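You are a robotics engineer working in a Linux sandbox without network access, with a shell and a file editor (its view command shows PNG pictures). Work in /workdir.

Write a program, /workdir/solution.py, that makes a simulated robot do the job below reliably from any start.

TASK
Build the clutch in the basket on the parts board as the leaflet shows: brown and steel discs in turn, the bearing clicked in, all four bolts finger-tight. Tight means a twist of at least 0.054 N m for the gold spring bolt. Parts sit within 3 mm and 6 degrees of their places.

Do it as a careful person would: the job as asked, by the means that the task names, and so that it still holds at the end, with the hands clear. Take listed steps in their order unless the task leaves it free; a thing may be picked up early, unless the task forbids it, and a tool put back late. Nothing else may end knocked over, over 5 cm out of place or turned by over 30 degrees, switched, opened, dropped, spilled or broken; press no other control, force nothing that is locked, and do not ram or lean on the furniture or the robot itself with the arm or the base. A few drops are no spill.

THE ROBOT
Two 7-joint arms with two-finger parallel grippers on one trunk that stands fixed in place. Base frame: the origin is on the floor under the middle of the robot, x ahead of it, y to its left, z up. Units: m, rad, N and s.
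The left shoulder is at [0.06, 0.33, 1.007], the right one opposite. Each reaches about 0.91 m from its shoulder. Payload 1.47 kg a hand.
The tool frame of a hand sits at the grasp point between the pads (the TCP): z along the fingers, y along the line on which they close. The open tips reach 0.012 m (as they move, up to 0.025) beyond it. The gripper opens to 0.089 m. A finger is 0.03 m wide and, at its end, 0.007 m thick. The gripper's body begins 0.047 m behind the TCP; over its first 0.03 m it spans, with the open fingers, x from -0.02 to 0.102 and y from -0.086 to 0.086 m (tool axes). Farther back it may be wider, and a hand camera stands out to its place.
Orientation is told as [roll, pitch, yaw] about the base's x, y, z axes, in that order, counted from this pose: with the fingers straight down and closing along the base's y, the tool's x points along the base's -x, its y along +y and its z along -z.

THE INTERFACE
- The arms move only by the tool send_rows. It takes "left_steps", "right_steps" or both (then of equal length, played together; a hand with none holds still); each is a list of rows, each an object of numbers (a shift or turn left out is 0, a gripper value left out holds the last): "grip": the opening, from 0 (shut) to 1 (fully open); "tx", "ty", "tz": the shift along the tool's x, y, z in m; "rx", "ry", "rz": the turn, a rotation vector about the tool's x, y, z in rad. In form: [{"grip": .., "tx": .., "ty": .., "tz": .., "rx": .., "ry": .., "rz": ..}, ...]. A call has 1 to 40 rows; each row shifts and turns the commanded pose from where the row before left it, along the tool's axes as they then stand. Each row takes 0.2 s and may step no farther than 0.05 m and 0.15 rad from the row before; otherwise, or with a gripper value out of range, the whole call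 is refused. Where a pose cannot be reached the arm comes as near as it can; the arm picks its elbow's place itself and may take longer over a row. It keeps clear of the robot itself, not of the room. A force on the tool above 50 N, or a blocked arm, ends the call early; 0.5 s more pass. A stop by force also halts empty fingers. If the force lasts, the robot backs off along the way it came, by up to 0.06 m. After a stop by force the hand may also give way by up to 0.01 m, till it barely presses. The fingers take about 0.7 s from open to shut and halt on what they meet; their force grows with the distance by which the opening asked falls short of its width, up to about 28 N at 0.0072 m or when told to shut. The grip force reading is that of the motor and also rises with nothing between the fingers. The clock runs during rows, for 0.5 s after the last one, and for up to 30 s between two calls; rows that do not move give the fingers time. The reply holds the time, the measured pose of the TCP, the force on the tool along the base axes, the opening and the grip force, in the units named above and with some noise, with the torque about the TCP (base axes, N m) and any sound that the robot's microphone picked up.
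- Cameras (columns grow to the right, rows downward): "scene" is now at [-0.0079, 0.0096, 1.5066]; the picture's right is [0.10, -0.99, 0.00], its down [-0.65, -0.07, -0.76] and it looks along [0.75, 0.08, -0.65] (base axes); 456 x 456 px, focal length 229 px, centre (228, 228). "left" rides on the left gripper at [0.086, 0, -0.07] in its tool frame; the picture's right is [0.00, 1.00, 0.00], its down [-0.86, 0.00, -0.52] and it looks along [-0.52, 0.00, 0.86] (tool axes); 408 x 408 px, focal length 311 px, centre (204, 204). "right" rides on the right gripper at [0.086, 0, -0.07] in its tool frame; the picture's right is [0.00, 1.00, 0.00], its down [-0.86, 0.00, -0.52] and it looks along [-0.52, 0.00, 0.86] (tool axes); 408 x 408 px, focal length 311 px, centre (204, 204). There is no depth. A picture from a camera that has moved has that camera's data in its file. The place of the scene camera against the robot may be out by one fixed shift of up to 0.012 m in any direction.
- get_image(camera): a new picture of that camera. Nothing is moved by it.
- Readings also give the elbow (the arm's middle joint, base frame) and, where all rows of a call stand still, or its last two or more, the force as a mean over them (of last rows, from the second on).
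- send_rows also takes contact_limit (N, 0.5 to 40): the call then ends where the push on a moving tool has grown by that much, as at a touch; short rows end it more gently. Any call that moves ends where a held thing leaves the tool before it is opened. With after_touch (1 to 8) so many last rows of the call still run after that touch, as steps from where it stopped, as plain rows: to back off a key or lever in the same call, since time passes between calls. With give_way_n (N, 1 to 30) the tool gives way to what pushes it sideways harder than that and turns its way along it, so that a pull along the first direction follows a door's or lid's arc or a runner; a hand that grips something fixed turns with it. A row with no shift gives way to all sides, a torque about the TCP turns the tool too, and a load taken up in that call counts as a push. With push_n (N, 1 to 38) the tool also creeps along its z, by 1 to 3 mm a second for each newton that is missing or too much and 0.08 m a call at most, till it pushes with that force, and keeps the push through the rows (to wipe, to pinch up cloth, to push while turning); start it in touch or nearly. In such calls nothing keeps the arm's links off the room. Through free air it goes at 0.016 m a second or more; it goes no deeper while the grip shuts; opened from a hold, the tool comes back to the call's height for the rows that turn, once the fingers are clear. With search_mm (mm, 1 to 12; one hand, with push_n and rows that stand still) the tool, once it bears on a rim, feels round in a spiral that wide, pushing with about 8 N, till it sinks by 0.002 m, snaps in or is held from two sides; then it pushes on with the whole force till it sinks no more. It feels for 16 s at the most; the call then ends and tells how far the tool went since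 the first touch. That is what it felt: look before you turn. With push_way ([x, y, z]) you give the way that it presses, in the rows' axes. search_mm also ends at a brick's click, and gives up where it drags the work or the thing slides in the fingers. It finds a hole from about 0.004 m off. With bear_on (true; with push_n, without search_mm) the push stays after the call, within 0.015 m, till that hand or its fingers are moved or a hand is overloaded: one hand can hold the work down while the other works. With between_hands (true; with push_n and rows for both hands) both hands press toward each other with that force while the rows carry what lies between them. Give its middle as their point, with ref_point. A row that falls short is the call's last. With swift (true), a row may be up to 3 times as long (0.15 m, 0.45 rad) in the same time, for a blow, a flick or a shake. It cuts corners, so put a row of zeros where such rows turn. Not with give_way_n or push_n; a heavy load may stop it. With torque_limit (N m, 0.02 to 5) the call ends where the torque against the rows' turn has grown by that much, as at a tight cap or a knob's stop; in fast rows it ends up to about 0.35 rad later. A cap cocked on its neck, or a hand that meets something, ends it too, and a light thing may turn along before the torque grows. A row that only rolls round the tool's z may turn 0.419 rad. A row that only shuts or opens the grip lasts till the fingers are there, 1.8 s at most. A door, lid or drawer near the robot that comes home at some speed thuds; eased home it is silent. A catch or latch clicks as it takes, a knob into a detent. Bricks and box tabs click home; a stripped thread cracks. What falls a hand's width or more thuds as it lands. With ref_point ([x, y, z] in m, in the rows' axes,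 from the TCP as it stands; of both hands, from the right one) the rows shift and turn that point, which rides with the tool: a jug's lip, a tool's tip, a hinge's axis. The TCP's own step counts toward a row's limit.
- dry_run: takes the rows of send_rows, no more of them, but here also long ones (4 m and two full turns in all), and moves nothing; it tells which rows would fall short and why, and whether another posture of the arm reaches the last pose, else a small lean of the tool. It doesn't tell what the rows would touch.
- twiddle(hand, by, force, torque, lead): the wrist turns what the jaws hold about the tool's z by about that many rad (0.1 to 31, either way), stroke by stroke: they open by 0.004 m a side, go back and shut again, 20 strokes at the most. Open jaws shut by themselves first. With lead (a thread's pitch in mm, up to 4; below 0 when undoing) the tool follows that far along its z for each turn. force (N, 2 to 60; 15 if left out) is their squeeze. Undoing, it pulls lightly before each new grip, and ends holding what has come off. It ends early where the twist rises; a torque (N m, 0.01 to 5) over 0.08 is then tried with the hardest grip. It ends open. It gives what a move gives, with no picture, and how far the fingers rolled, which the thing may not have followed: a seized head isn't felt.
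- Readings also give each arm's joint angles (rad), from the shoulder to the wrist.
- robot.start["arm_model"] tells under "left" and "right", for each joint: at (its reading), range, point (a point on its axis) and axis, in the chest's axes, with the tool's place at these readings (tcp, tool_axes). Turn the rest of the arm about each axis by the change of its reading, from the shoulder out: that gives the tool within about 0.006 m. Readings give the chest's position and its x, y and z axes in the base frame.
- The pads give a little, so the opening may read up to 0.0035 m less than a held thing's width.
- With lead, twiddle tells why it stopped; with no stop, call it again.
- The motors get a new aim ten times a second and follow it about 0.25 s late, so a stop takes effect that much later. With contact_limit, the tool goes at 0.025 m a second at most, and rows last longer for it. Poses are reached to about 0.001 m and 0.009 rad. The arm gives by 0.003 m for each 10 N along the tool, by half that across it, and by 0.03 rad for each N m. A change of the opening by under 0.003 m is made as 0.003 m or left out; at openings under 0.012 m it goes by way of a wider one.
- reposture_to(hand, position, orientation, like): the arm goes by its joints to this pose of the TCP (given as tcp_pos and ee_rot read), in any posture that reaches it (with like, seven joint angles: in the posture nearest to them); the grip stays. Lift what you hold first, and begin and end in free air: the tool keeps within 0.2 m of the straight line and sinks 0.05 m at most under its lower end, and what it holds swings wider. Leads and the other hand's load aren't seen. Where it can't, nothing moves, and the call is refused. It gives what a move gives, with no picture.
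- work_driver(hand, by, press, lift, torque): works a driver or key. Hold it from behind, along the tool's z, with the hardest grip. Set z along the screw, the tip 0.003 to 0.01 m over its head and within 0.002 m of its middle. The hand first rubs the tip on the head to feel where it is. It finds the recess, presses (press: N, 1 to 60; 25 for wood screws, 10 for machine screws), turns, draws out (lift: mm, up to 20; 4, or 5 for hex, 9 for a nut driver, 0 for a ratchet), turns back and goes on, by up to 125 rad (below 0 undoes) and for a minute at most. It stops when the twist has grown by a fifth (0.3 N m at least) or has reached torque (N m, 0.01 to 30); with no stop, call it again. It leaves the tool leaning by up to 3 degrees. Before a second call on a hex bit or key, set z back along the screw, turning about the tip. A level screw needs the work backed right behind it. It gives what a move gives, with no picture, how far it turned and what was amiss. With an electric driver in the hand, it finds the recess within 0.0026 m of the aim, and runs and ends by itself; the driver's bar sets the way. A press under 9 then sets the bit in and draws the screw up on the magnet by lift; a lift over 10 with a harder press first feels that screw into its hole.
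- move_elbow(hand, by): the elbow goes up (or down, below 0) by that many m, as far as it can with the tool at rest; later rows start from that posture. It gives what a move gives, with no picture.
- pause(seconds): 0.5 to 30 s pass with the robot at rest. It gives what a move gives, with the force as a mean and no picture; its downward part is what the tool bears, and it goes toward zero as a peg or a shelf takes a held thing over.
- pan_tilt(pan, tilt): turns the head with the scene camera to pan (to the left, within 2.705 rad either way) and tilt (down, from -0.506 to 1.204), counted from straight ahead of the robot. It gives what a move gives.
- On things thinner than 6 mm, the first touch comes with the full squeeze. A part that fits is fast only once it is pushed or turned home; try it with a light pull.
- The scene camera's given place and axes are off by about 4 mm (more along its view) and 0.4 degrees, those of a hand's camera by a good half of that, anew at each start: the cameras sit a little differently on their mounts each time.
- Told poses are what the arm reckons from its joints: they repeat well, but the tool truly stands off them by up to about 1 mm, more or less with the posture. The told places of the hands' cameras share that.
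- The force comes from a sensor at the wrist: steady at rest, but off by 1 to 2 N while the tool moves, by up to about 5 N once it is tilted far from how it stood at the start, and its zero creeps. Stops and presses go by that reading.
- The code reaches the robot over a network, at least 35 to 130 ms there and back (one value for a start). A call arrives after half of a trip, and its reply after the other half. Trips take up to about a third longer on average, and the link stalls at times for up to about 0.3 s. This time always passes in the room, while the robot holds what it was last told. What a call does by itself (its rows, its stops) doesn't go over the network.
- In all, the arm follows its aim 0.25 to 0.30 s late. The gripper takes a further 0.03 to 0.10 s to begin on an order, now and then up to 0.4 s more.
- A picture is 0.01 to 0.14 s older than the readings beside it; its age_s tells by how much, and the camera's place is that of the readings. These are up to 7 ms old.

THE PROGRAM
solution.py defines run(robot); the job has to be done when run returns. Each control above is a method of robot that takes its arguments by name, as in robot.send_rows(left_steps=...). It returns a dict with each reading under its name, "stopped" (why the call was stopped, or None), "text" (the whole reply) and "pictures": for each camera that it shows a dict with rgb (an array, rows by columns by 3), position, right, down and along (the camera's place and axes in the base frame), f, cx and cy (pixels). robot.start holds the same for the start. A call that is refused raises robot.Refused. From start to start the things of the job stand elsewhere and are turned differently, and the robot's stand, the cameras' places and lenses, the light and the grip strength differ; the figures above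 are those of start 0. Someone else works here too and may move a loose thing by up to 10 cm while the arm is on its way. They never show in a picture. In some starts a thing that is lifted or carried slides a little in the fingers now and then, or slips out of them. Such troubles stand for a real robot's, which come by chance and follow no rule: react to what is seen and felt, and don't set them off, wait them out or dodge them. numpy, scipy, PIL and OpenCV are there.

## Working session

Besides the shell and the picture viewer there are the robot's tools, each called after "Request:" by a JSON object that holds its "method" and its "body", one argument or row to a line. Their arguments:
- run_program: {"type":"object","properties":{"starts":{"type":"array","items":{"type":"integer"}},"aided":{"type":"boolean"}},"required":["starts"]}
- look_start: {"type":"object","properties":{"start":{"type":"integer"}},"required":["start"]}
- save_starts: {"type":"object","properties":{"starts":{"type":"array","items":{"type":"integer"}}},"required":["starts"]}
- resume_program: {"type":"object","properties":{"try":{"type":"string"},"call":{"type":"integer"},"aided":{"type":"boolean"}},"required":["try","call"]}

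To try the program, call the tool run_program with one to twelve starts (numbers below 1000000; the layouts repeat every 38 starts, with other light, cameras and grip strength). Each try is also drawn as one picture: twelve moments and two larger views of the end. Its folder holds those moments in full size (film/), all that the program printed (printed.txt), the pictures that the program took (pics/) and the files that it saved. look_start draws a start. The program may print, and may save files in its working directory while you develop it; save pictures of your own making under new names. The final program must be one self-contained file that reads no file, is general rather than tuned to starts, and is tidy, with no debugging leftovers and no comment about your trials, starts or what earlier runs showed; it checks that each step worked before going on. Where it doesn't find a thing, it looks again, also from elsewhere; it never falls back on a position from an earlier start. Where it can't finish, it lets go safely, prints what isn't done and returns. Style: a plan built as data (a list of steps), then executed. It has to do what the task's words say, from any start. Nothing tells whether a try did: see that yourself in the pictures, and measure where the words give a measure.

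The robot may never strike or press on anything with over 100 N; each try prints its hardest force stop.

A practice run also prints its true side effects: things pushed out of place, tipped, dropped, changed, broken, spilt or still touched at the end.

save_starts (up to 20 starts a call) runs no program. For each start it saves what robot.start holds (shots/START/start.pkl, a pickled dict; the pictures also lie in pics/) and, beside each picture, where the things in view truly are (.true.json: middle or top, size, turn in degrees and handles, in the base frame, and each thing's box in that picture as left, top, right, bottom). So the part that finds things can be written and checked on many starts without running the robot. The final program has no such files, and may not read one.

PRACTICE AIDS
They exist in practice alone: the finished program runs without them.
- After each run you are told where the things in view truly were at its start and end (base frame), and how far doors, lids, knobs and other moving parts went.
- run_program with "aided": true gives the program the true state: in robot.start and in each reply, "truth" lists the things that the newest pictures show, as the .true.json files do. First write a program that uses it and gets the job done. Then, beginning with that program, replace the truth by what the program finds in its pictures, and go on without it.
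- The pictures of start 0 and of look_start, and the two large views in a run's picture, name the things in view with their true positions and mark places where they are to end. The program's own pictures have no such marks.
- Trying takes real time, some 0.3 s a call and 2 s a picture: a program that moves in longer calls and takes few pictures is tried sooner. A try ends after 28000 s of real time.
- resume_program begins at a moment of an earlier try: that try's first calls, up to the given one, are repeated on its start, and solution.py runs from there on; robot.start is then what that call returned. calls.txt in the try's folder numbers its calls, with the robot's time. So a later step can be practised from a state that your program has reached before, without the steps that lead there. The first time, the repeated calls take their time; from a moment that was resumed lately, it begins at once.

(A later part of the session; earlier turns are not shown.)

```bash
cd /workdir && cat src/c_arm.py src/d_pictures.py
```

```text
# --------------------------------------------------------------------------- the arms

FULL_OPENING = 89 * MM
PAD_HALF = 15 * MM
HAND_DOWN = np.diag([-1.0, 1.0, -1.0])
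CAMERA_ON_TOOL = aligned((0.0857, 0, -0.0702), (-0.5175, 0, 0.8557), (-0.8557, 0, -0.5175))
HAND_BODY = [((-0.024, 0.024), (-0.053, 0.053), (-0.070, -0.047)),
             ((-0.036, 0.036), (-0.053, 0.053), (-0.170, -0.070)),
             ((-0.056, -0.036), (-0.030, 0.030), (-0.118, -0.080)),
             ((0.036, 0.107), (-0.030, 0.030), (-0.105, -0.062))]


def tip_reach(width):
    """How far the finger tips stand beyond the TCP; they swing on an arc as they open."""
    return 0.0251 - 0.055 + np.sqrt(0.055 ** 2 - ((width - 0.018) / 2) ** 2)


def finger_boxes(width):
    """Pad, back and knuckle of each finger, in the tool's frame."""
    tip, inner = tip_reach(width), width / 2
    return [(xs, (side * inner, side * (inner + thick)), (tip - back, tip - front))
            for side in (-1, 1)
            for xs, thick, front, back in (((-PAD_HALF, PAD_HALF), 0.0065, 0.0, 0.040),
                                           ((-0.009, 0.009), 0.013, 0.008, 0.042),
                                           ((-0.015, 0.015), 0.020, 0.040, 0.060))]


def finger_points(width):
    return np.vstack([edge_points(*box, 0.0044) for box in finger_boxes(width)[:2] + finger_boxes(width)[3:5]])


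def body_points(width):
    span = 0.052 + 0.38 * width
    links = (-0.015, 0.015), (-span, span), (-0.080, tip_reach(width) - 0.058)
    return np.vstack([edge_points(*box, 0.014) for box in finger_boxes(width)[2::3] + [links] + HAND_BODY])


class Chain:
    """Kinematics of one arm, for many postures at once."""

    def __init__(self, model, chest):
        self.at = np.array(model["at"])
        self.low, self.high = np.array(model["range"]).T
        self.points = carry(chest, np.vstack([model["point"], model["tcp"]]))
        self.axes = unit(np.array(model["axis"]) @ chest[:3, :3].T)
        self.tool_axes = Rotation.from_matrix(chest[:3, :3] @ np.array(model["tool_axes"]).T).as_matrix()
        self.skew = np.array([np.cross(np.eye(3), axis) for axis in self.axes])
        self.shoulder = self.points[1]

    def forward(self, angles):
        """Joint positions, joint axes and tool pose of each posture."""
        turns = np.atleast_2d(angles) - self.at
        joints, axes = np.empty((len(turns), 8, 3)), np.empty((len(turns), 7, 3))
        joints[:, 0], rotation = self.points[0], np.eye(3)
        for j, skew in enumerate(self.skew):
            axes[:, j] = rotation @ self.axes[j]
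            turn = turns[:, j, None, None]
            rotation = rotation @ (np.eye(3) + np.sin(turn) * skew + (1 - np.cos(turn)) * (skew @ skew))
            joints[:, j + 1] = joints[:, j] + rotation @ (self.points[j + 1] - self.points[j])
        tools = np.tile(np.eye(4), (len(turns), 1, 1))
        tools[:, :3, :3], tools[:, :3, 3] = rotation @ self.tool_axes, joints[:, 7]
        return joints, axes, tools

    def approach(self, angles, goals, rounds, ease=np.ones(7), damping=1e-5):
        """Least joint motion toward the goals; returns the postures and what is left to go."""
        for _ in range(rounds + 1):
            joints, axes, tools = self.forward(angles)
            turn = rotation_vector(goals[..., :3, :3] @ tools[:, :3, :3].swapaxes(1, 2))
            error = np.hstack([goals[..., :3, 3] - tools[:, :3, 3], turn])
            lever = np.concatenate([np.cross(axes, joints[:, 7:] - joints[:, :7]), axes], 2)
            eased = lever * ease[:, None]
            change = (eased @ np.linalg.solve(lever.swapaxes(1, 2) @ eased + damping * np.eye(6), error[..., None]))[..., 0]
            angles = angles + change / np.maximum(1, np.abs(change / np.sqrt(ease)).max(1, keepdims=True) / 0.4)
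        return angles, norm(error[:, :3]) + 0.2 * norm(error[:, 3:])

    def follow(self, angles, path):
        """The postures that the arm goes through along a path of tool poses, and the worst miss."""
        postures, worst = [], 0.0
        for goal in path:
            angles, miss = self.approach(np.atleast_2d(angles), goal, 3)
            postures.append(angles[0])
            worst = max(worst, miss[0])
        return np.array(postures), worst

    def strain(self, angles, room):
        """A cost for postures near a joint's limit, full stretch, a flat wrist or the furniture."""
        def short(value, enough, scale):
            return (np.maximum(0, enough - value) / scale) ** 2
        joints = self.forward(angles)[0]
        margin = np.minimum(angles - self.low, self.high - angles).min(1)
        off_trunk = np.maximum(joints[:, 5:, 0] - 0.2, np.abs(joints[:, 5:, 1]) - 0.28).min(1)
        return (short(margin, 0.55, 0.25) + short(angles[:, 3], 0.85, 0.3) + short(off_trunk, 0.03, 0.03)
                + short(room.arm_gap(joints), 0.03, 0.012) + 0.3 * short(angles[:, 5], 0.4, 0.6)
                + 0.15 * angles[:, 2] ** 2 + 0.08 * angles[:, 4] ** 2)

    def solve(self, goals, room):
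        """The easiest posture for each tool pose and its strain, which is infinite out of reach."""
        best, least = np.zeros((len(goals), 7)), np.full(len(goals), np.inf)
        wrists = goals[:, :3, 3] - 0.247 * goals[:, :3, 2] - self.shoulder
        near = np.flatnonzero(norm(wrists) < 0.73)
        if not len(near):
            return best, least
        hand = np.sign(self.axes[0, 2])
        for swivel in (0.0, -0.8, 0.8):
            angles = np.tile([0, 0.2, swivel, 1.8, 0, 1.0, 0], (len(near), 1))
            angles[:, 0] = hand * np.arctan2(wrists[near, 1], wrists[near, 0]) - 0.7 * swivel
            angles, _ = self.approach(angles, goals[near], 8, np.array([1, 1, 0.02, 1, 1, 1, 30]), 2e-3)
            angles[:, 3] = np.maximum(angles[:, 3], 0.6)
            angles, miss = self.approach(angles, goals[near], 7, np.array([1, 1, 0.1, 1, 1, 1, 1]))
            angles[:, 6] = wrapped(angles[:, 6])
            strain = np.where((miss < 0.3 * MM) & (angles[:, 3] > 0.45), self.strain(angles, room), np.inf)
            better = strain < np.minimum(least[near], TOO_STRAINED)
            best[near[better]], least[near[better]] = angles[better], strain[better]
        return best, least


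TOO_STRAINED = 3.0


class Arm:
    """One arm with its gripper and camera."""

    def __init__(self, robot, side, readings, bench):
        self.robot, self.side, self.readings, self.bench = robot, side, readings, bench
        chest = pose(readings["chest position"], np.array(readings["chest axes"]).T)
        self.chain = Chain(readings["arm_model"][side], chest)
        self.aim = self.tool
        self.mount = np.eye(4)  # from the camera's told pose to its true one
        self.offsets = []  # from the camera's told place to where the TCP's reading puts it
        self.wood = WOOD  # the board's colour in this camera
        self.load = None  # the held Part, with its pose in the tool's frame
        self.heard = []  # the texts of the replies that told of a sound

    def reading(self, name):
        return np.array(self.readings[f"{self.side}_{name}"])

    @property
    def tool(self):
        return pose(self.reading("tcp_pos"), Rotation.from_euler("xyz", self.reading("ee_rot")).as_matrix() @ HAND_DOWN)

    @property
    def angles(self):
        return self.reading("joint angles")

    @property
    def width(self):
        return float(self.reading("width"))

    def call(self, control, **arguments):
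        reply = getattr(self.robot, control)(**arguments)
        self.readings.update(reply)
        if "heard:" in reply["text"]:
            self.heard.append(reply["text"].split("heard:")[1].splitlines()[0])
        if "held thing left" in (reply["stopped"] or ""):
            self.load = None
        return reply

    def halted(self, reason):
        return Setback(f"the {self.side} arm was stopped: {reason.split(': ')[-1].split(';')[0]}")

    def send(self, rows, **options):
        return self.call("send_rows", **{f"{self.side}_steps": rows}, **options)

    def grip(self, width):
        self.send([{"grip": float(np.clip(width / FULL_OPENING, 0, 1))}])
        return self.width

    def let_go(self, width):
        self.load = None
        self.grip(width)

    def play(self, path, step=0.04, **options):
        """Runs through the tool poses of a path; returns why it was stopped, if it was."""
        poses = [self.aim]
        for goal in path:
            poses += between(poses[-1], goal, step)
        changes = [inverse(a) @ b for a, b in zip(poses, poses[1:])]
        rows = [dict(zip(("tx", "ty", "tz", "rx", "ry", "rz"), map(float, [*c[:3, 3], *rotation_vector(c)])))
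                for c in changes]
        for first in range(0, len(rows), 40):
            stopped = self.send(rows[first:first + 40], **options)["stopped"]
            if stopped:
                self.aim = self.tool
                if "row's line" in stopped:
                    way = unit(poses[-1][:3, 3] - poses[-2][:3, 3])
                    self.aim = moved(poses[-1], way * (way @ (self.tool - poses[-1])[:3, 3]))
                return stopped
        self.aim = poses[-1]
        return None

    def is_at(self, goal):
        error = inverse(goal) @ self.tool
        return norm(error[:3, 3]) < 1.3 * MM and norm(rotation_vector(error)) < 0.7 * DEG

    def move(self, *path, step=0.04):
        """Moves through free air to the last pose of a path."""
        for _ in range(3):
            stopped = self.play(path, step)
            if stopped:
                raise self.halted(stopped)
            if not self.is_at(path[-1]):
                self.call("pause", seconds=0.5)
            if self.is_at(path[-1]):
                return
            self.aim, path = self.tool, path[-1:]
        if norm((self.tool - path[-1])[:3, 3]) > 3 * MM:
            raise Setback(f"the {self.side} arm fell short of its goal")

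    def settle(self, goal, step=0.04):
        """Moves to a pose, and then takes out what the arm is off by when it is at rest."""
        self.move(goal, step=step)
        self.call("pause", seconds=0.5)
        self.aim = self.tool
        self.move(goal)

    def rise(self, height, step=0.04):
        self.move(self.lifted(self.aim, self.angles, height)[0][-1], step=step)

    def reaches(self, goal):
        """Whether the straight way to a pose is within reach."""
        postures, miss = self.chain.follow(self.angles, between(self.aim, goal, 0.02))
        return miss < MM and postures[:, 3].min() > 0.5

    def feel(self, goal, force=3.0):
        """Moves gently to a pose; True if the hand touched something on the way."""
        stopped = self.play([goal], 2.5 * MM, contact_limit=force)
        if stopped and "as much as was asked" not in stopped:
            raise self.halted(stopped)
        return bool(stopped)

    def is_clear(self, path, room):
        """Whether hand and load keep off everything along a path, or no nearer than at its ends."""
        path = np.array(path)
        gaps = room.hand_gap(path, self.width, 6)
        if self.load:
            rims = self.load.kind.rims().reshape(-1, 3)
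            gaps = np.minimum(gaps, room.gap(carry(path @ self.load.pose, rims), 6).min(1))
        return gaps.min() >= min(10 * MM, gaps[0], gaps[-1]) - 0.5 * MM

    def lifted(self, tool, angles, height):
        """The way up from a pose, drawn toward the shoulder where the reach would not do."""
        inward = unit((self.chain.shoulder - tool[:3, 3]) * (1, 1, 0))
        for draw in (0.0, 0.3, 0.7):
            way = between(tool, moved(tool, height * (Z + draw * inward)), 0.02)
            postures, miss = self.chain.follow(angles, way)
            if miss < MM and postures[-1, 3] > min(0.5 if height < 0.025 else 0.6, angles[3] - 0.02):
                break
        return way, postures[-1]

    def travel(self, goal, angles=None, width=None):
        """Goes over all that is in the way to a tool pose, arriving in about the given posture."""
        if width is not None:
            self.travel(goal, angles)
            if abs(self.width - width) > MM:
                self.grip(width)
            return
        room = self.bench.heights()
        if angles is None:
            (angles,), (strain,) = self.chain.solve(goal[None], room)
            if np.isinf(strain):
                raise Setback(f"the {self.side} arm can't reach where it has to go")
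        origin = self.aim, self.angles
        for height in (0.0, 0.02, 0.04, 0.07, 0.10, 0.14, 0.19):
            up, start = self.lifted(*origin, height)
            down, end = self.lifted(goal, angles, height)
            line = np.linspace(start, end, int(np.abs(end - start).max() / 0.04) + 2)
            joints, _, across = self.chain.forward(line)
            across = [up[-1], *across[1:-1], down[-1]]
            if not self.is_clear(across, room) or room.arm_gap(joints).min() < 0:
                continue
            across = spaced(across)
            postures, miss = self.chain.follow(start, across)
            strain, planned = self.chain.strain(postures, room), self.chain.strain(line, room)
            if miss < MM and strain.max() < planned.max() + 1.5 and strain[-1] < planned[-1] + 0.5:
                return self.move(*[up[-1]] * (height > 0), *across, *[goal] * (height > 0))
            if height >= 0.07 and self.repose(up[-1], down[-1], end):
                return self.move(goal)
        raise Setback(f"the {self.side} arm finds no free way")

    def repose(self, start, goal, angles):
        """Goes from start to goal by the joints, into the given posture; False if the robot won't."""
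        self.move(start)
        orientation = Rotation.from_matrix(goal[:3, :3] @ HAND_DOWN).as_euler("xyz")
        try:
            stopped = self.call("reposture_to", hand=self.side, position=goal[:3, 3].tolist(),
                                orientation=orientation.tolist(), like=angles.tolist())["stopped"]
        except self.robot.Refused:
            return False
        self.aim = self.tool if stopped else goal
        if stopped:
            raise self.halted(stopped)
        return True

    def park(self):
        """Takes the hand out of the other arm's way."""
        inward = np.arange(0, 70, 10) * DEG
        ways = yaw_of(self.bench.board) + np.sign(self.chain.shoulder[1]) * (45 * DEG - inward)
        spots = np.array([pose(self.chain.shoulder + 0.32 * heading(way), HAND_DOWN) @ spin(Z, np.pi - way) for way in ways])
        _, spot, angles = self.best_of(spots, 5 * inward)
        if norm((self.tool - spot)[:3, 3]) > 0.1:
            self.travel(spot, angles)

    def best_of(self, tools, costs, checked=True):
        """Of several tool poses, the free one that is easiest to go to: cost, pose and posture."""
        room = self.bench.heights()
        angles, strain = self.chain.solve(tools, room)
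        costs = costs + strain + 0.25 * norm(angles - self.angles)
        if checked:
            costs[room.hand_gap(tools, FULL_OPENING, 6) < 12 * MM] = np.inf
        return costs.min(), tools[costs.argmin()], angles[costs.argmin()]

    def view_of(self, target, distance, elevation, unlike=()):
        """The easiest way to look at a point, from another side than the given camera places."""
        azimuth, slope = np.array(list(itertools.product(np.arange(0, 360, 20), (15, 0, -12, -25)))).T * DEG
        ahead, pitch = heading(azimuth), (elevation + slope)[:, None]
        along, down = ahead * np.cos(pitch) - Z * np.sin(pitch), ahead * np.sin(pitch) + Z * np.cos(pitch)
        tools = np.array([aligned(target - distance * a, a, d) for a, d in zip(along, down)]) @ inverse(CAMERA_ON_TOOL)
        costs = (slope / (14 * DEG)) ** 2
        sight = target - 6 * MM * Z - along[:, None] * np.arange(25, 150, 3)[:, None] * MM
        costs += 6 * (self.bench.heights().gap(sight, 4).min(1) < 0)
        for eye in unlike:
            costs += 12 * np.maximum(0, along @ unit(target - eye) - 0.7)
        return self.best_of(tools, costs)

    def shoot(self):
        self.call("pause", seconds=0.5)
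        self.aim = self.tool
        picture = self.robot.get_image(camera=self.side)["pictures"][self.side]
        self.offsets.append((self.tool @ CAMERA_ON_TOOL)[:3, 3] - picture["position"])
        return Shot({**picture, "position": picture["position"] + np.mean(self.offsets, 0)}, self)


def spaced(path, step=0.036, turn=0.13):
    """Thins out a dense path (without its first pose) to about one pose for each row."""
    kept = [path[0]]
    for last, this in zip(path, path[1:]):
        change = inverse(kept[-1]) @ this
        if (norm(change[:3, 3]) > step or norm(rotation_vector(change)) > turn) and last is not kept[-1]:
            kept.append(last)
    return kept[1:] + [path[-1]]



# --------------------------------------------------------------------------- pictures

class Shot:
    """A picture with the pose of its camera, which rides on an arm or on the head."""

    def __init__(self, picture, arm=None):
        self.rgb, self.arm = np.asarray(picture["rgb"], np.float32), arm
        soft = np.log(cv2.GaussianBlur(self.rgb, None, 0.7) + 40)
        self.layers = soft @ np.float32([[1 / 3, 1.2, 0], [1 / 3, -1.2, -1.2], [1 / 3, 0, 1.2]])  # light, warm, cool
        self.told = aligned(picture["position"], picture["along"], picture["down"])
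        self.focal, self.centre = picture["f"], np.array([picture["cx"], picture["cy"]]) - 0.5
        self.free = np.pad(np.ones(np.array(self.rgb.shape[:2]) - 4, np.uint8), 2)  # 0 where the view is hidden
        for box in finger_boxes(arm.width) if arm else ():
            self.hide(carry(self.camera @ inverse(CAMERA_ON_TOOL), np.array(list(itertools.product(*box)))), 7)

    @property
    def camera(self):
        return self.told @ self.arm.mount if self.arm else self.told

    @property
    def eye(self):
        return self.camera[:3, 3]

    def hues(self):
        """How much redder and how much bluer than the board each pixel is, and how bright."""
        red, green, blue = np.moveaxis(cv2.GaussianBlur(self.rgb, None, 0.6) + 4, -1, 0)
        return np.log(red / green) - self.arm.wood[0], np.log(blue / green) - self.arm.wood[1], green

    def project(self, points, camera=None):
        camera = self.camera if camera is None else camera
        local = (points - camera[:3, 3]) @ camera[:3, :3]
        return self.centre + self.focal * local[..., :2] / np.maximum(local[..., 2:], 0.01)

    def ray(self, pixels):
        flat = (np.asarray(pixels, float) - self.centre) / self.focal
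        return unit(flat @ self.camera[:3, :2].T + self.camera[:3, 2])

    def on_level(self, pixels, height):
        rays = self.ray(pixels)
        return self.eye + rays * ((height - self.eye[2]) / rays[..., 2])[..., None]

    def sample(self, image, pixels):
        """The image's values at the given pixels."""
        if not pixels.size:
            return np.zeros(pixels.shape[:-1] + image.shape[2:])
        count = pixels.size // 2
        rows = np.resize(np.float32(pixels), (count // 1024 + 1, 1024, 2))
        values = cv2.remap(np.float32(image), rows, None, cv2.INTER_LINEAR, borderMode=cv2.BORDER_REPLICATE)
        return values.reshape(-1, *image.shape[2:])[:count].reshape(pixels.shape[:-1] + image.shape[2:])

    def shows(self, pixels):
        return self.sample(self.free, pixels) > 0.99

    def hide(self, corners, margin=2):
        hull = cv2.convexHull(np.int32(np.clip(self.project(corners), -3000, 3000)))
        cv2.fillConvexPoly(self.free, hull, 0)
        cv2.polylines(self.free, [hull], True, 0, 2 * margin)

    def without(self, part):
        """The same picture with a part blanked out."""
        other = copy.copy(self)
        other.free = self.free.copy()
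        for rims in carry(part.pose, part.kind.rims()):
            other.hide(rims, 3)
        return other


def rectangle_mask(points, xs, ys, grow=0.0):
    return ((points[..., 0] > xs[0] - grow) & (points[..., 0] < xs[1] + grow)
            & (points[..., 1] > ys[0] - grow) & (points[..., 1] < ys[1] + grow))


def match_pattern(shots, feature, pattern, around, span, yaws, cell):
    """The level pose, within span of a point, at which a pattern best matches the pictures.

    feature(shot, pixels) rates pixels; pattern(points) tells where the rating should be high, and
    how much each point counts. Returns the pose and how well it matches (0 to 1).
    """
    def grid(half):
        return grid_points(ticks(half, cell), ticks(half, cell))

    def total(image, weights):
        return cv2.matchTemplate(image, np.float32(weights), cv2.TM_CCORR)

    reach = round(norm(grid(0.5)[pattern(grid(0.5))[1] > 0]).max() / cell) * cell
    points = grid(span + reach) + around
    rating, seen = np.zeros((2,) + points.shape[:2], np.float32)
    for shot in shots:
        pixels = shot.project(points)
        shown = shot.shows(pixels)
        if shown.any():
            rating[shown] += feature(shot, pixels[shown])
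        seen += shown
    rating, seen = rating / np.maximum(seen, 1), np.minimum(seen, 1)
    best = pose(around), 0.0
    for yaw in yaws:
        high, weight = pattern(grid(reach) @ spin(Z, yaw)[:3, :3])
        count = np.maximum(total(seen, weight), 1)
        share, mean = np.clip(total(seen, weight * high) / count, 0, 1), total(rating, weight) / count
        spread = np.maximum(total(rating ** 2, weight) / count - mean ** 2, 0.01)
        score = (total(rating, weight * high) / count - share * mean) / np.sqrt(spread * (share - share ** 2 + 0.01))
        score *= np.minimum(1, count / (0.4 * weight.sum()))
        spot = np.unravel_index(score.argmax(), score.shape)
        if score[spot] > best[1]:
            best = level(*(grid(span)[spot] + around), yaw), score[spot]
    return best


def woodiness(shot, pixels):
    red, green, _ = np.moveaxis(shot.sample(shot.rgb, pixels), -1, 0)
    warmth = (red - green) / (red + green + 20)
    return 5 * np.clip(warmth - np.median(warmth), -0.11, 0.08)


def board_pattern(points):
    mat = rectangle_mask(points, (-MAT_HALF, MAT_HALF), (-MAT_HALF, MAT_HALF))
    wood = rectangle_mask(points, BOARD_X, BOARD_Y) & ~mat
    return wood, rectangle_mask(points, BOARD_X, BOARD_Y, 0.035) * (norm(points) > 0.06) * np.where(wood, 1, 2.0)


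def mat_pattern(points):
    off_edge = np.abs(points).max(-1) - MAT_HALF
    return off_edge > 0, (np.abs(off_edge) < 0.012) * 1.0


def paleness(shot, pixels):
    warm, cool, _ = shot.hues()
    return shot.sample(ramp(warm, -0.33, -0.22) * ramp(cool, 0.06, 0.15), pixels)


def leaflet_pattern(points):
    front = (0, 0.07), (-LEAFLET_HALF, LEAFLET_HALF)
    return rectangle_mask(points, *front), rectangle_mask(points, *front, 0.045) * (points[..., 0] < 0.07) * 1.0
```

```bash
cd /workdir && cat src/e_edges.py src/f_parts.py
```

```text
# --------------------------------------------------------------------------- fitting edges
# An outline is an array of short strokes: a point, the direction of the edge through it, and
# whether the left side, seen from above, is the brighter (1), the darker (-1) or either (0).

def arc(radius, z, polarity, centre=(0, 0, 0), start=0.0, sweep=2 * np.pi, spacing=2.5 * MM):
    count = max(int(radius * sweep / spacing), 12 if sweep > 6 else 2)
    angles = start + sweep * (np.arange(count) + 0.5) / count
    return np.column_stack([heading(angles) * radius + centre + z * Z, heading(angles + np.pi / 2), [polarity] * count])


def polygon(corners, polarity, spacing=5 * MM):
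    sides = np.roll(corners, -1, 0) - corners
    ends = np.cumsum(norm(sides))
    runs = np.arange(spacing / 2, ends[-1], spacing)
    side = np.searchsorted(ends, runs)
    ways = unit(sides[side])
    return np.column_stack([np.array(corners)[side] + sides[side] - ways * (ends[side] - runs)[:, None], ways, [polarity] * len(runs)])


def rectangle(xs, ys, z, polarity, spacing=5 * MM):
    return polygon([(xs[i], ys[j], z) for i, j in ((0, 0), (1, 0), (1, 1), (0, 1))], polarity, spacing)


def placed(outline, where):
    return np.column_stack([carry(where, outline[:, :3]), outline[:, 3:6] @ where[:3, :3].T, outline[:, 6]])


def wall_top(angle):
    """The top face of the piece of the basket's wall that follows the slot at this angle."""
    edge = np.arcsin(SLOT_HALF / WALL_INSIDE) + DEG
    sides = [arc(radius, WALL_TOP, polarity, start=angle + edge, sweep=45 * DEG - 2 * edge)
             for radius, polarity in ((WALL_OUTSIDE, 1), (WALL_INSIDE, -1))]
    ends = [[*(radius * heading(slot) + side * SLOT_HALF * heading(slot + np.pi / 2) + WALL_TOP * Z), *heading(slot), side]
            for slot, side in ((angle, 1), (angle + 45 * DEG, -1)) for radius in (56.7 * MM, 58.3 * MM)]
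    return np.vstack(sides + ends)


MAT_OUTLINE = rectangle((-MAT_HALF, MAT_HALF), (-MAT_HALF, MAT_HALF), 0, -1)
BASKET_OUTLINE = np.vstack([wall_top(angle) for angle in np.arange(8) * 45 * DEG]
                           + [arc(radius, POST_TOP, polarity, post) for post in POSTS
                              for radius, polarity in ((POST_HOLE, -1), (POST_RADIUS, 1))])
PLATE_OUTLINE = np.vstack([arc(PLATE.radius, PLATE_FACE + MM, 0, spacing=4 * MM), arc(BOSS_RADIUS, PLATE.length, 1, spacing=1.5 * MM),
                           arc(BEARING.radius, PLATE.length, -1, spacing=1.5 * MM)]
                          + [arc(CUP_RADIUS, PLATE_FACE, -1, post, spacing=1.5 * MM) for post in POSTS])


def disc_outline(kind, face):
    """The edges of a disc's face at this height; a brown disc's tabs lie along and across its axes."""
    rings = [arc(DISC_OUTSIDE, face, 0), arc(DISC_INSIDE, face, 0)]
    tab = rectangle((DISC_OUTSIDE + MM, kind.radius), (-TAB_HALF, TAB_HALF), face, 0, 1.5 * MM)
    tab = tab[tab[:, 0] > DISC_OUTSIDE + 1.5 * MM]
    return np.vstack(rings + [placed(tab, spin(Z, angle)) for angle in np.arange(8) * 45 * DEG if kind is BROWN])


class Sighting:
    """The strokes of an outline that one picture can show.

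    Edges are sought in the picture's brightness, or in the given layers: the first of these has
    to step as the strokes' polarity says, the others may step either way.
    """

    def __init__(self, shot, outline, where, room, layers=None):
        points = carry(where, outline[:, :3])
        sight = points[:, None] + unit(shot.eye - points)[:, None] * np.arange(2, 90, 2)[:, None] * MM
        clear = room.gap(sight).min(1) > -0.7 * MM if room else True
        self.shot, self.outline = shot, outline[shot.shows(shot.project(points)) & clear]
        self.layers = shot.layers[..., :1] if layers is None else layers

    def strokes(self, where, camera=None):
        """The strokes' pixels, and the normals that point to their left sides."""
        points = carry(where, self.outline[:, :3])
        pixels = self.shot.project(points, camera)
        ahead = self.shot.project(points + MM * self.outline[:, 3:6] @ where[..., :3, :3].swapaxes(-1, -2), camera)
        return pixels, unit(ahead - pixels + 1e-9)[..., ::-1] * (1, -1)

    def steps(self, pixels, normals):
        """How strong an edge of the right sort lies at each of these pixels."""
        step = self.shot.sample(self.layers, pixels + 0.8 * normals) - self.shot.sample(self.layers, pixels - 0.8 * normals)
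        first = np.where(self.outline[:, 6], step[..., 0] * self.outline[:, 6], np.abs(step[..., 0]))
        return np.maximum(0, first + norm(step[..., 1:]))

    def merit(self, pixels, normals):
        return np.sqrt(np.minimum(self.steps(pixels, normals), 0.6)).sum(-1)

    def match(self, where, camera, reach):
        """For each stroke the nearby edge: its pixel, its normal and a weight."""
        pixels, normals = self.strokes(where, camera)
        offsets = np.arange(-reach - 0.5, reach + 0.6, 0.5)[:, None]
        steps = self.steps(pixels + offsets[..., None] * normals, normals)
        peaks = (steps[1:-1] >= steps[:-2]) & (steps[1:-1] > steps[2:])
        best = (peaks * np.sqrt(steps[1:-1]) * np.exp(-0.7 * (offsets[1:-1] / reach) ** 2)).argmax(0)
        before, peak, after = np.take_along_axis(steps, best + np.arange(3)[:, None], 0)
        offset = offsets[1 + best, 0] + 0.25 * (before - after) / np.minimum(before + after - 2 * peak, -1e-6)
        weight = peaks.any(0) * np.clip(peak / 0.1 - 0.2, 0, 1)
        return pixels + np.clip(offset, -reach, reach)[:, None] * normals, normals, weight


def sightings_of(shots, outline, where, room):
    return [Sighting(shot, outline, where, room) for shot in shots]


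def nudge(change):
    """A small change of pose: shifts in mm, then turns in degrees."""
    return pose(change[:3] * MM) @ spin(change[3:] * DEG)


def scan(sightings, where, span, swing=0.0, cell=1.0 * MM, lever=50 * MM):
    """The pose, within a shift of span and a turn of swing, whose outline lies on the most edges."""
    shifts = np.array([shift(x, y) for x in ticks(span, cell) for y in ticks(span, cell)])
    best = 0.0, where
    for angle in ticks(swing, cell / lever):
        poses = where @ shifts @ spin(Z, angle)
        score = sum((sighting.merit(*sighting.strokes(poses)) for sighting in sightings), np.zeros(1))
        if score.max() > best[0]:
            best = score.max(), poses[score.argmax()]
    return best[1]


def fit_edges(sightings, where, play, reaches=(3, 2, 1.5), mount_play=(0,) * 6):
    """Moves a thing till its outline lies on the pictures' edges.

    play tells how far each of the pose's six freedoms may be off (mm and degrees); mount_play
    tells the same of the camera on its mount. Returns the pose, the share of the strokes that
    lie on an edge, and the change of the mount.
    """
    plays = np.array([*play, *mount_play], float)
    freedoms = np.eye(12)[plays > 0]
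    stiffness = 4 / plays[plays > 0] ** 2

    def unpack(values):
        return where @ nudge((values @ freedoms)[:6]), nudge((values @ freedoms)[6:])

    def misses(values):
        thing, mount = unpack(values)
        return np.concatenate([((s.shot.project(carry(thing, s.outline[:, :3]), s.shot.camera @ mount) - pixels) * normals).sum(1)
                               for s, (pixels, normals, _) in zip(sightings, matches)])

    values = np.zeros(len(freedoms))
    if sum(len(sighting.outline) for sighting in sightings) < 10:
        return where, 0.0, np.eye(4)
    for reach in reaches:
        thing, mount = unpack(values)
        matches = [sighting.match(thing, sighting.shot.camera @ mount, reach) for sighting in sightings]
        weights, miss = np.concatenate([weight for _, _, weight in matches]), misses(values)
        slopes = np.array([(misses(values + step) - miss) / 0.01 for step in 0.01 * np.eye(len(values))]).T
        change = np.zeros(len(values))
        for tolerance in np.geomspace(0.9, 0.35, 5) * reach:
            weighted = slopes.T * weights / (1 + ((miss + slopes @ change) / tolerance) ** 2) ** 2
            change = -np.linalg.solve(weighted @ slopes + np.diag(stiffness), weighted @ miss + stiffness * values)
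        values = values + change
    thing, mount = unpack(values)
    return thing, float(np.mean((np.abs(misses(values)) < 0.8) & (weights > 0.2))), mount


# --------------------------------------------------------------------------- finding parts by colour and shape

def colour_map(shot, kind):
    """How much each pixel has the colour of this kind of part, from 0 to 1."""
    warm, cool, green = shot.hues()
    if kind is SPRING:
        return ramp(warm, 0.15, 0.5) * ramp(cool, -0.2, -0.1)
    if kind is SEAL:
        return ramp(cool, 0.38, 0.62) * ramp(warm, -0.15, -0.25)
    if kind is BEARING:
        return np.maximum(ramp(cool, 0.28, 0.4) * ramp(warm, 0.1, 0.0), colour_map(shot, PLATE))
    if kind is BROWN:
        return ramp(warm, 0.03, 0.13) * ramp(cool, 0.02, -0.08)
    around = np.float32(cv2.medianBlur(np.uint8(np.minimum(green, 255)), 71))
    if kind is BOLT:
        yellow = ramp(cool + 1.2 * np.clip(warm, -0.12, 0.15), -0.08, -0.24) * ramp(warm, -0.24, -0.18)
        glare = ramp(green / around, 1.25, 1.5) * ramp(green, 170, 210) * ramp(cool, 0.17, 0.08)
        return np.maximum(yellow, glare) * ramp(green, 18, 30)
    if kind is PIN:
        dark = ramp(green / around, 0.8, 0.3)
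        neutral = ramp(warm, -0.27, -0.18) * ramp(warm, 0.3, 0.15) * ramp(cool + 0.13 * dark, 0.08, 0.19)
        return neutral * ramp(green / around, 1.7, 1.4)
    return ramp(np.hypot(warm + 0.13, cool - 0.23), 0.17, 0.09) * ramp(green, 45, 65)


def solid_map(shot, kind):
    """The colour map with its specks taken out and its gaps and holes filled."""
    colour = colour_map(shot, kind) * shot.free
    brush = cv2.getStructuringElement(cv2.MORPH_ELLIPSE, (5, 5))
    if kind in (SPRING, SEAL):
        colour = cv2.morphologyEx(colour, cv2.MORPH_CLOSE, brush, iterations=2)
    filled = np.zeros(colour.shape, np.uint8)
    for outline in cv2.findContours(np.uint8(colour > 0.5), cv2.RETR_EXTERNAL, cv2.CHAIN_APPROX_NONE)[0]:
        if len(outline) < 330 or kind is PLATE:
            cv2.drawContours(filled, [outline], 0, 1, -1)
    return cv2.morphologyEx(np.maximum(colour, cv2.erode(filled, brush[1:4, 1:4])), cv2.MORPH_OPEN, brush)


def silhouette(shot, shape, where):
    """Strokes, in the part's frame, round the outline that a shape shows in a picture."""
    pixels = shot.project(carry(where, shape.reshape(-1, 3))).reshape(len(shape), -1, 2)
    hulls = [cv2.convexHull(np.float32(rims), clockwise=True, returnPoints=False)[:, 0] for rims in pixels]
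    strokes = np.vstack([polygon(rims[hull], 1, 0.8 * MM) for rims, hull in zip(shape, hulls)])
    spots, bare = shot.project(carry(where, strokes[:, :3])), True
    for rims, hull in zip(pixels, hulls):
        normals = unit(np.roll(rims[hull], -1, 0) - rims[hull] + 1e-12)[:, ::-1] * (-1, 1)
        bare = bare & ((spots @ normals.T - (rims[hull] * normals).sum(1)).max(1) > -0.1)
    return strokes[bare]


def meeting_point(shots, pixels, near):
    """The point nearest to the rays through these pixels, drawn a little toward a guess."""
    across = [np.eye(3) - np.outer(ray, ray) for ray in (shot.ray(pixel) for shot, pixel in zip(shots, pixels))]
    pull = np.diag([0, 0, 0.01])
    return np.linalg.solve(sum(across) + pull, sum(a @ shot.eye for a, shot in zip(across, shots)) + pull @ near)


def along_axis(middle, axis, kind):
    """The pose, with a level y axis, of a part with this middle and axis."""
    return aligned(middle - unit(axis) * kind.length / 2, axis, np.cross(Z - 1e-6 * X, axis))


class Patch:
    """The colour of one kind of part in one picture."""

    def __init__(self, shot, kind):
        self.shot, self.kind, self.shape, self.solid = shot, kind, kind.rims(32), solid_map(shot, kind)
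        trust = {BOLT: 0.4, PIN: 0.25, BEARING: 0.4}.get(kind, 1.0)  # in the colour, as against plain edges
        self.layers = np.dstack([trust * 0.6 * cv2.GaussianBlur(self.solid, None, 1.0), (1 - trust) * shot.layers])

    def in_view(self, where):
        return self.kind is not SEAL or unit(self.shot.eye - where[:3, 3]) @ where[:3, 2] > 0.3

    def sighting(self, where, room):
        return Sighting(self.shot, silhouette(self.shot, self.shape, where), where, room, self.layers)

    def overlap(self, where):
        """The share that the part's silhouette and its colour have in common."""
        drawn = np.zeros(self.solid.shape, np.uint8)
        for rims in self.shot.project(carry(where, self.shape)):
            cv2.fillConvexPoly(drawn, cv2.convexHull(np.int32(np.round(rims.clip(-999, 999)))), 1)
        near = cv2.dilate(drawn, np.ones((11, 11))) * self.shot.free
        return (self.solid * drawn * near).sum() / ((np.maximum(self.solid, drawn) * near).sum() + 1)


class Study:
    """Close pictures of one small part, for working out how it lies."""

    def __init__(self, kind, shots, room):
        self.kind, self.shots, self.room = kind, shots, room
        self.patches = [Patch(shot, kind) for shot in shots] + [Patch(shot, SEAL) for shot in shots if kind is BEARING]

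    def sightings(self, where):
        return [patch.sighting(where, self.room) for patch in self.patches if patch.in_view(where)]

    def overlap(self, where):
        return np.array([patch.overlap(where) for patch in self.patches if patch.in_view(where)])

    def settle(self, where, reach):
        """Shifts a pose so that its silhouette fits best in each picture; also gives a score."""
        offsets = np.array(list(itertools.product(range(-reach, reach + 1), repeat=2)))[:, None]
        middle, score, spots = Part(self.kind, where).middle, 0.0, []
        for shot in self.shots:
            sightings = [patch.sighting(where, None) for patch in self.patches if patch.shot is shot and patch.in_view(where)]
            merits = np.mean([sighting.merit(pixels + offsets, normals) / max(len(pixels), 20)
                              for sighting in sightings for pixels, normals in [sighting.strokes(where)]], 0)
            spots.append(shot.project(middle) + offsets[merits.argmax(), 0])
            score += merits.max()
        return score, moved(where, meeting_point(self.shots, spots, middle) - middle)

    def refine(self, where, play):
        for reaches in (3, 2), (2, 1.5):
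            where = fit_edges(self.sightings(where), where, play, reaches)[0]
        return where

    def score(self, where):
        """How well a pose agrees with the edges, the colour and with resting on something."""
        edges = np.mean([s.merit(*s.strokes(where)) / max(len(s.outline), 20) for s in self.sightings(where)])
        rims = carry(where, self.kind.rims().reshape(-1, 3))
        sunk, afloat = -self.room.gap(rims, -3).min(), self.room.gap(rims, 3).min()
        return edges + 0.15 * self.overlap(where).mean() - 0.02 * np.clip(max(sunk, afloat) / MM - 1, 0, 4)

    def any_pose(self, middle):
        """The pose of the part, however it lies; the pictures have to be from different sides."""
        fits = []
        for tilt in np.arange(0, 91 if self.kind in (SPRING, BEARING) else 181, 30) * DEG:
            azimuths = np.linspace(0, 2 * np.pi, round(1 + 14 * np.sin(tilt)), endpoint=False)
            guesses = [self.settle(along_axis(middle, Z * np.cos(tilt) + heading(azimuth) * np.sin(tilt), self.kind), 8)
                       for azimuth in azimuths]
            for _, where in sorted(guesses, key=lambda guess: -guess[0])[:2]:
                where = self.refine(where, (4, 4, 4, 20, 20, 0))
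                fits.append((self.score(where), where))
            if len(azimuths) == 1:
                where = self.refine(guesses[0][1], (4, 4, 4, 0, 0, 0))
                fits.append((self.score(where) + 0.015, where))
        return self.at_rest(max(fits, key=lambda fit: fit[0])[1])

    def at_rest(self, where):
        """A pose set straight, where it nearly stands or lies and there is nothing to lean on."""
        tilt, middle = tilt_of(where), Part(self.kind, where).middle
        straight = np.round(tilt / (90 * DEG)) * 90 * DEG
        lying = 0 < straight < np.pi
        if abs(tilt - straight) > (13 if lying else 16) * DEG or (lying and self.kind in (BOLT, BEARING)):
            return where
        axis = Z * np.cos(straight) + unit(where[:3, 2] * (1, 1, 0) + 1e-9 * X) * np.sin(straight)
        rested = self.room.resting(self.kind, along_axis(middle, axis, self.kind))
        rims = carry(rested, self.kind.rims().reshape(-1, 3))
        upper = rims[rims[:, 2] > rims[:, 2].min() + 5 * MM]
        if abs(Part(self.kind, rested).middle - middle)[2] > 5 * MM or (self.kind is BOLT and self.room.gap(upper, 2).min() < 3.5 * MM):
            return where
        return self.refine(rested, (0.4, 3, 3, 5, 0, 0) if lying else (3, 3, 0.4, 0, 0, 0))

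    def agrees(self, where):
        return self.overlap(where).min() > 0.4 and self.score(where) > 0.3


def patches_of(shot, kind, room):
    """Where a picture shows a patch of this kind's colour and size: points and their likelihoods."""
    solid = solid_map(shot, kind)
    _, labels, stats, centres = cv2.connectedComponentsWithStats(np.uint8(solid > 0.5))
    blue = colour_map(shot, SEAL)
    foreign = 1.0 - shot.free + (kind is PIN) * (blue + colour_map(shot, SPRING))
    for label in np.flatnonzero(stats[1:, 4] > 15) + 1:
        sight = shot.eye + shot.ray(centres[label]) * np.arange(0.05, 0.6, 0.002)[:, None]
        point = sight[np.argmax(room.gap(sight) < 0.5 * kind.length)]
        excess = np.log(stats[label, 4] * (norm(point - shot.eye) / shot.focal / MM) ** 2 / kind.patch)
        patch = np.uint8(labels == label)
        _, sides, _ = cv2.minAreaRect(cv2.findNonZero(patch))
        near, around = (cv2.dilate(patch, np.ones((size, size))) > 0 for size in (7, 17))
        fit = np.exp(-2 * excess ** 2) * solid[patch > 0].mean() * ramp(foreign[near].mean(), 0.07, 0.02)
        fit *= ramp(stats[label, 4] / np.prod(np.add(sides, 1)), 0.3, 0.65) * ramp(min(sides) / max(sides), 0.15, 0.45)
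        if kind is BEARING:
            fit *= ramp(blue[patch > 0].mean(), -0.05, 0.1)
        if kind is PIN:
            fit *= ramp(shot.layers[around & ~near, 0].mean() - shot.layers[patch > 0, 0].mean(), -0.1, 0.25)
        yield point, fit


def spot_parts(shots, kind, bench):
    """The places, likeliest first, at which the pictures agree on a part of this kind."""
    room = Bench(bench.board, bench.leaflet).heights()
    patches = [(point, fit) for shot in shots for point, fit in patches_of(shot, kind, room) if fit > 0.1 and bench.is_open(point)]
    spots = []
    while patches:
        lead = max(patches, key=lambda patch: patch[1])[0]
        points, fits = zip(*[patch for patch in patches if norm(patch[0] - lead) < kind.radius + 8 * MM])
        patches = [patch for patch in patches if norm(patch[0] - lead) >= kind.radius + 8 * MM]
        middle = np.average(points, 0, fits)
        witnesses = sum(shot.shows(shot.project(middle + circle(kind.radius + 3 * MM))).all() for shot in shots)
        spots.append((sum(fits) / (max(witnesses, len(fits)) + 0.3), middle))
    return sorted(spots, key=lambda spot: -spot[0])
```

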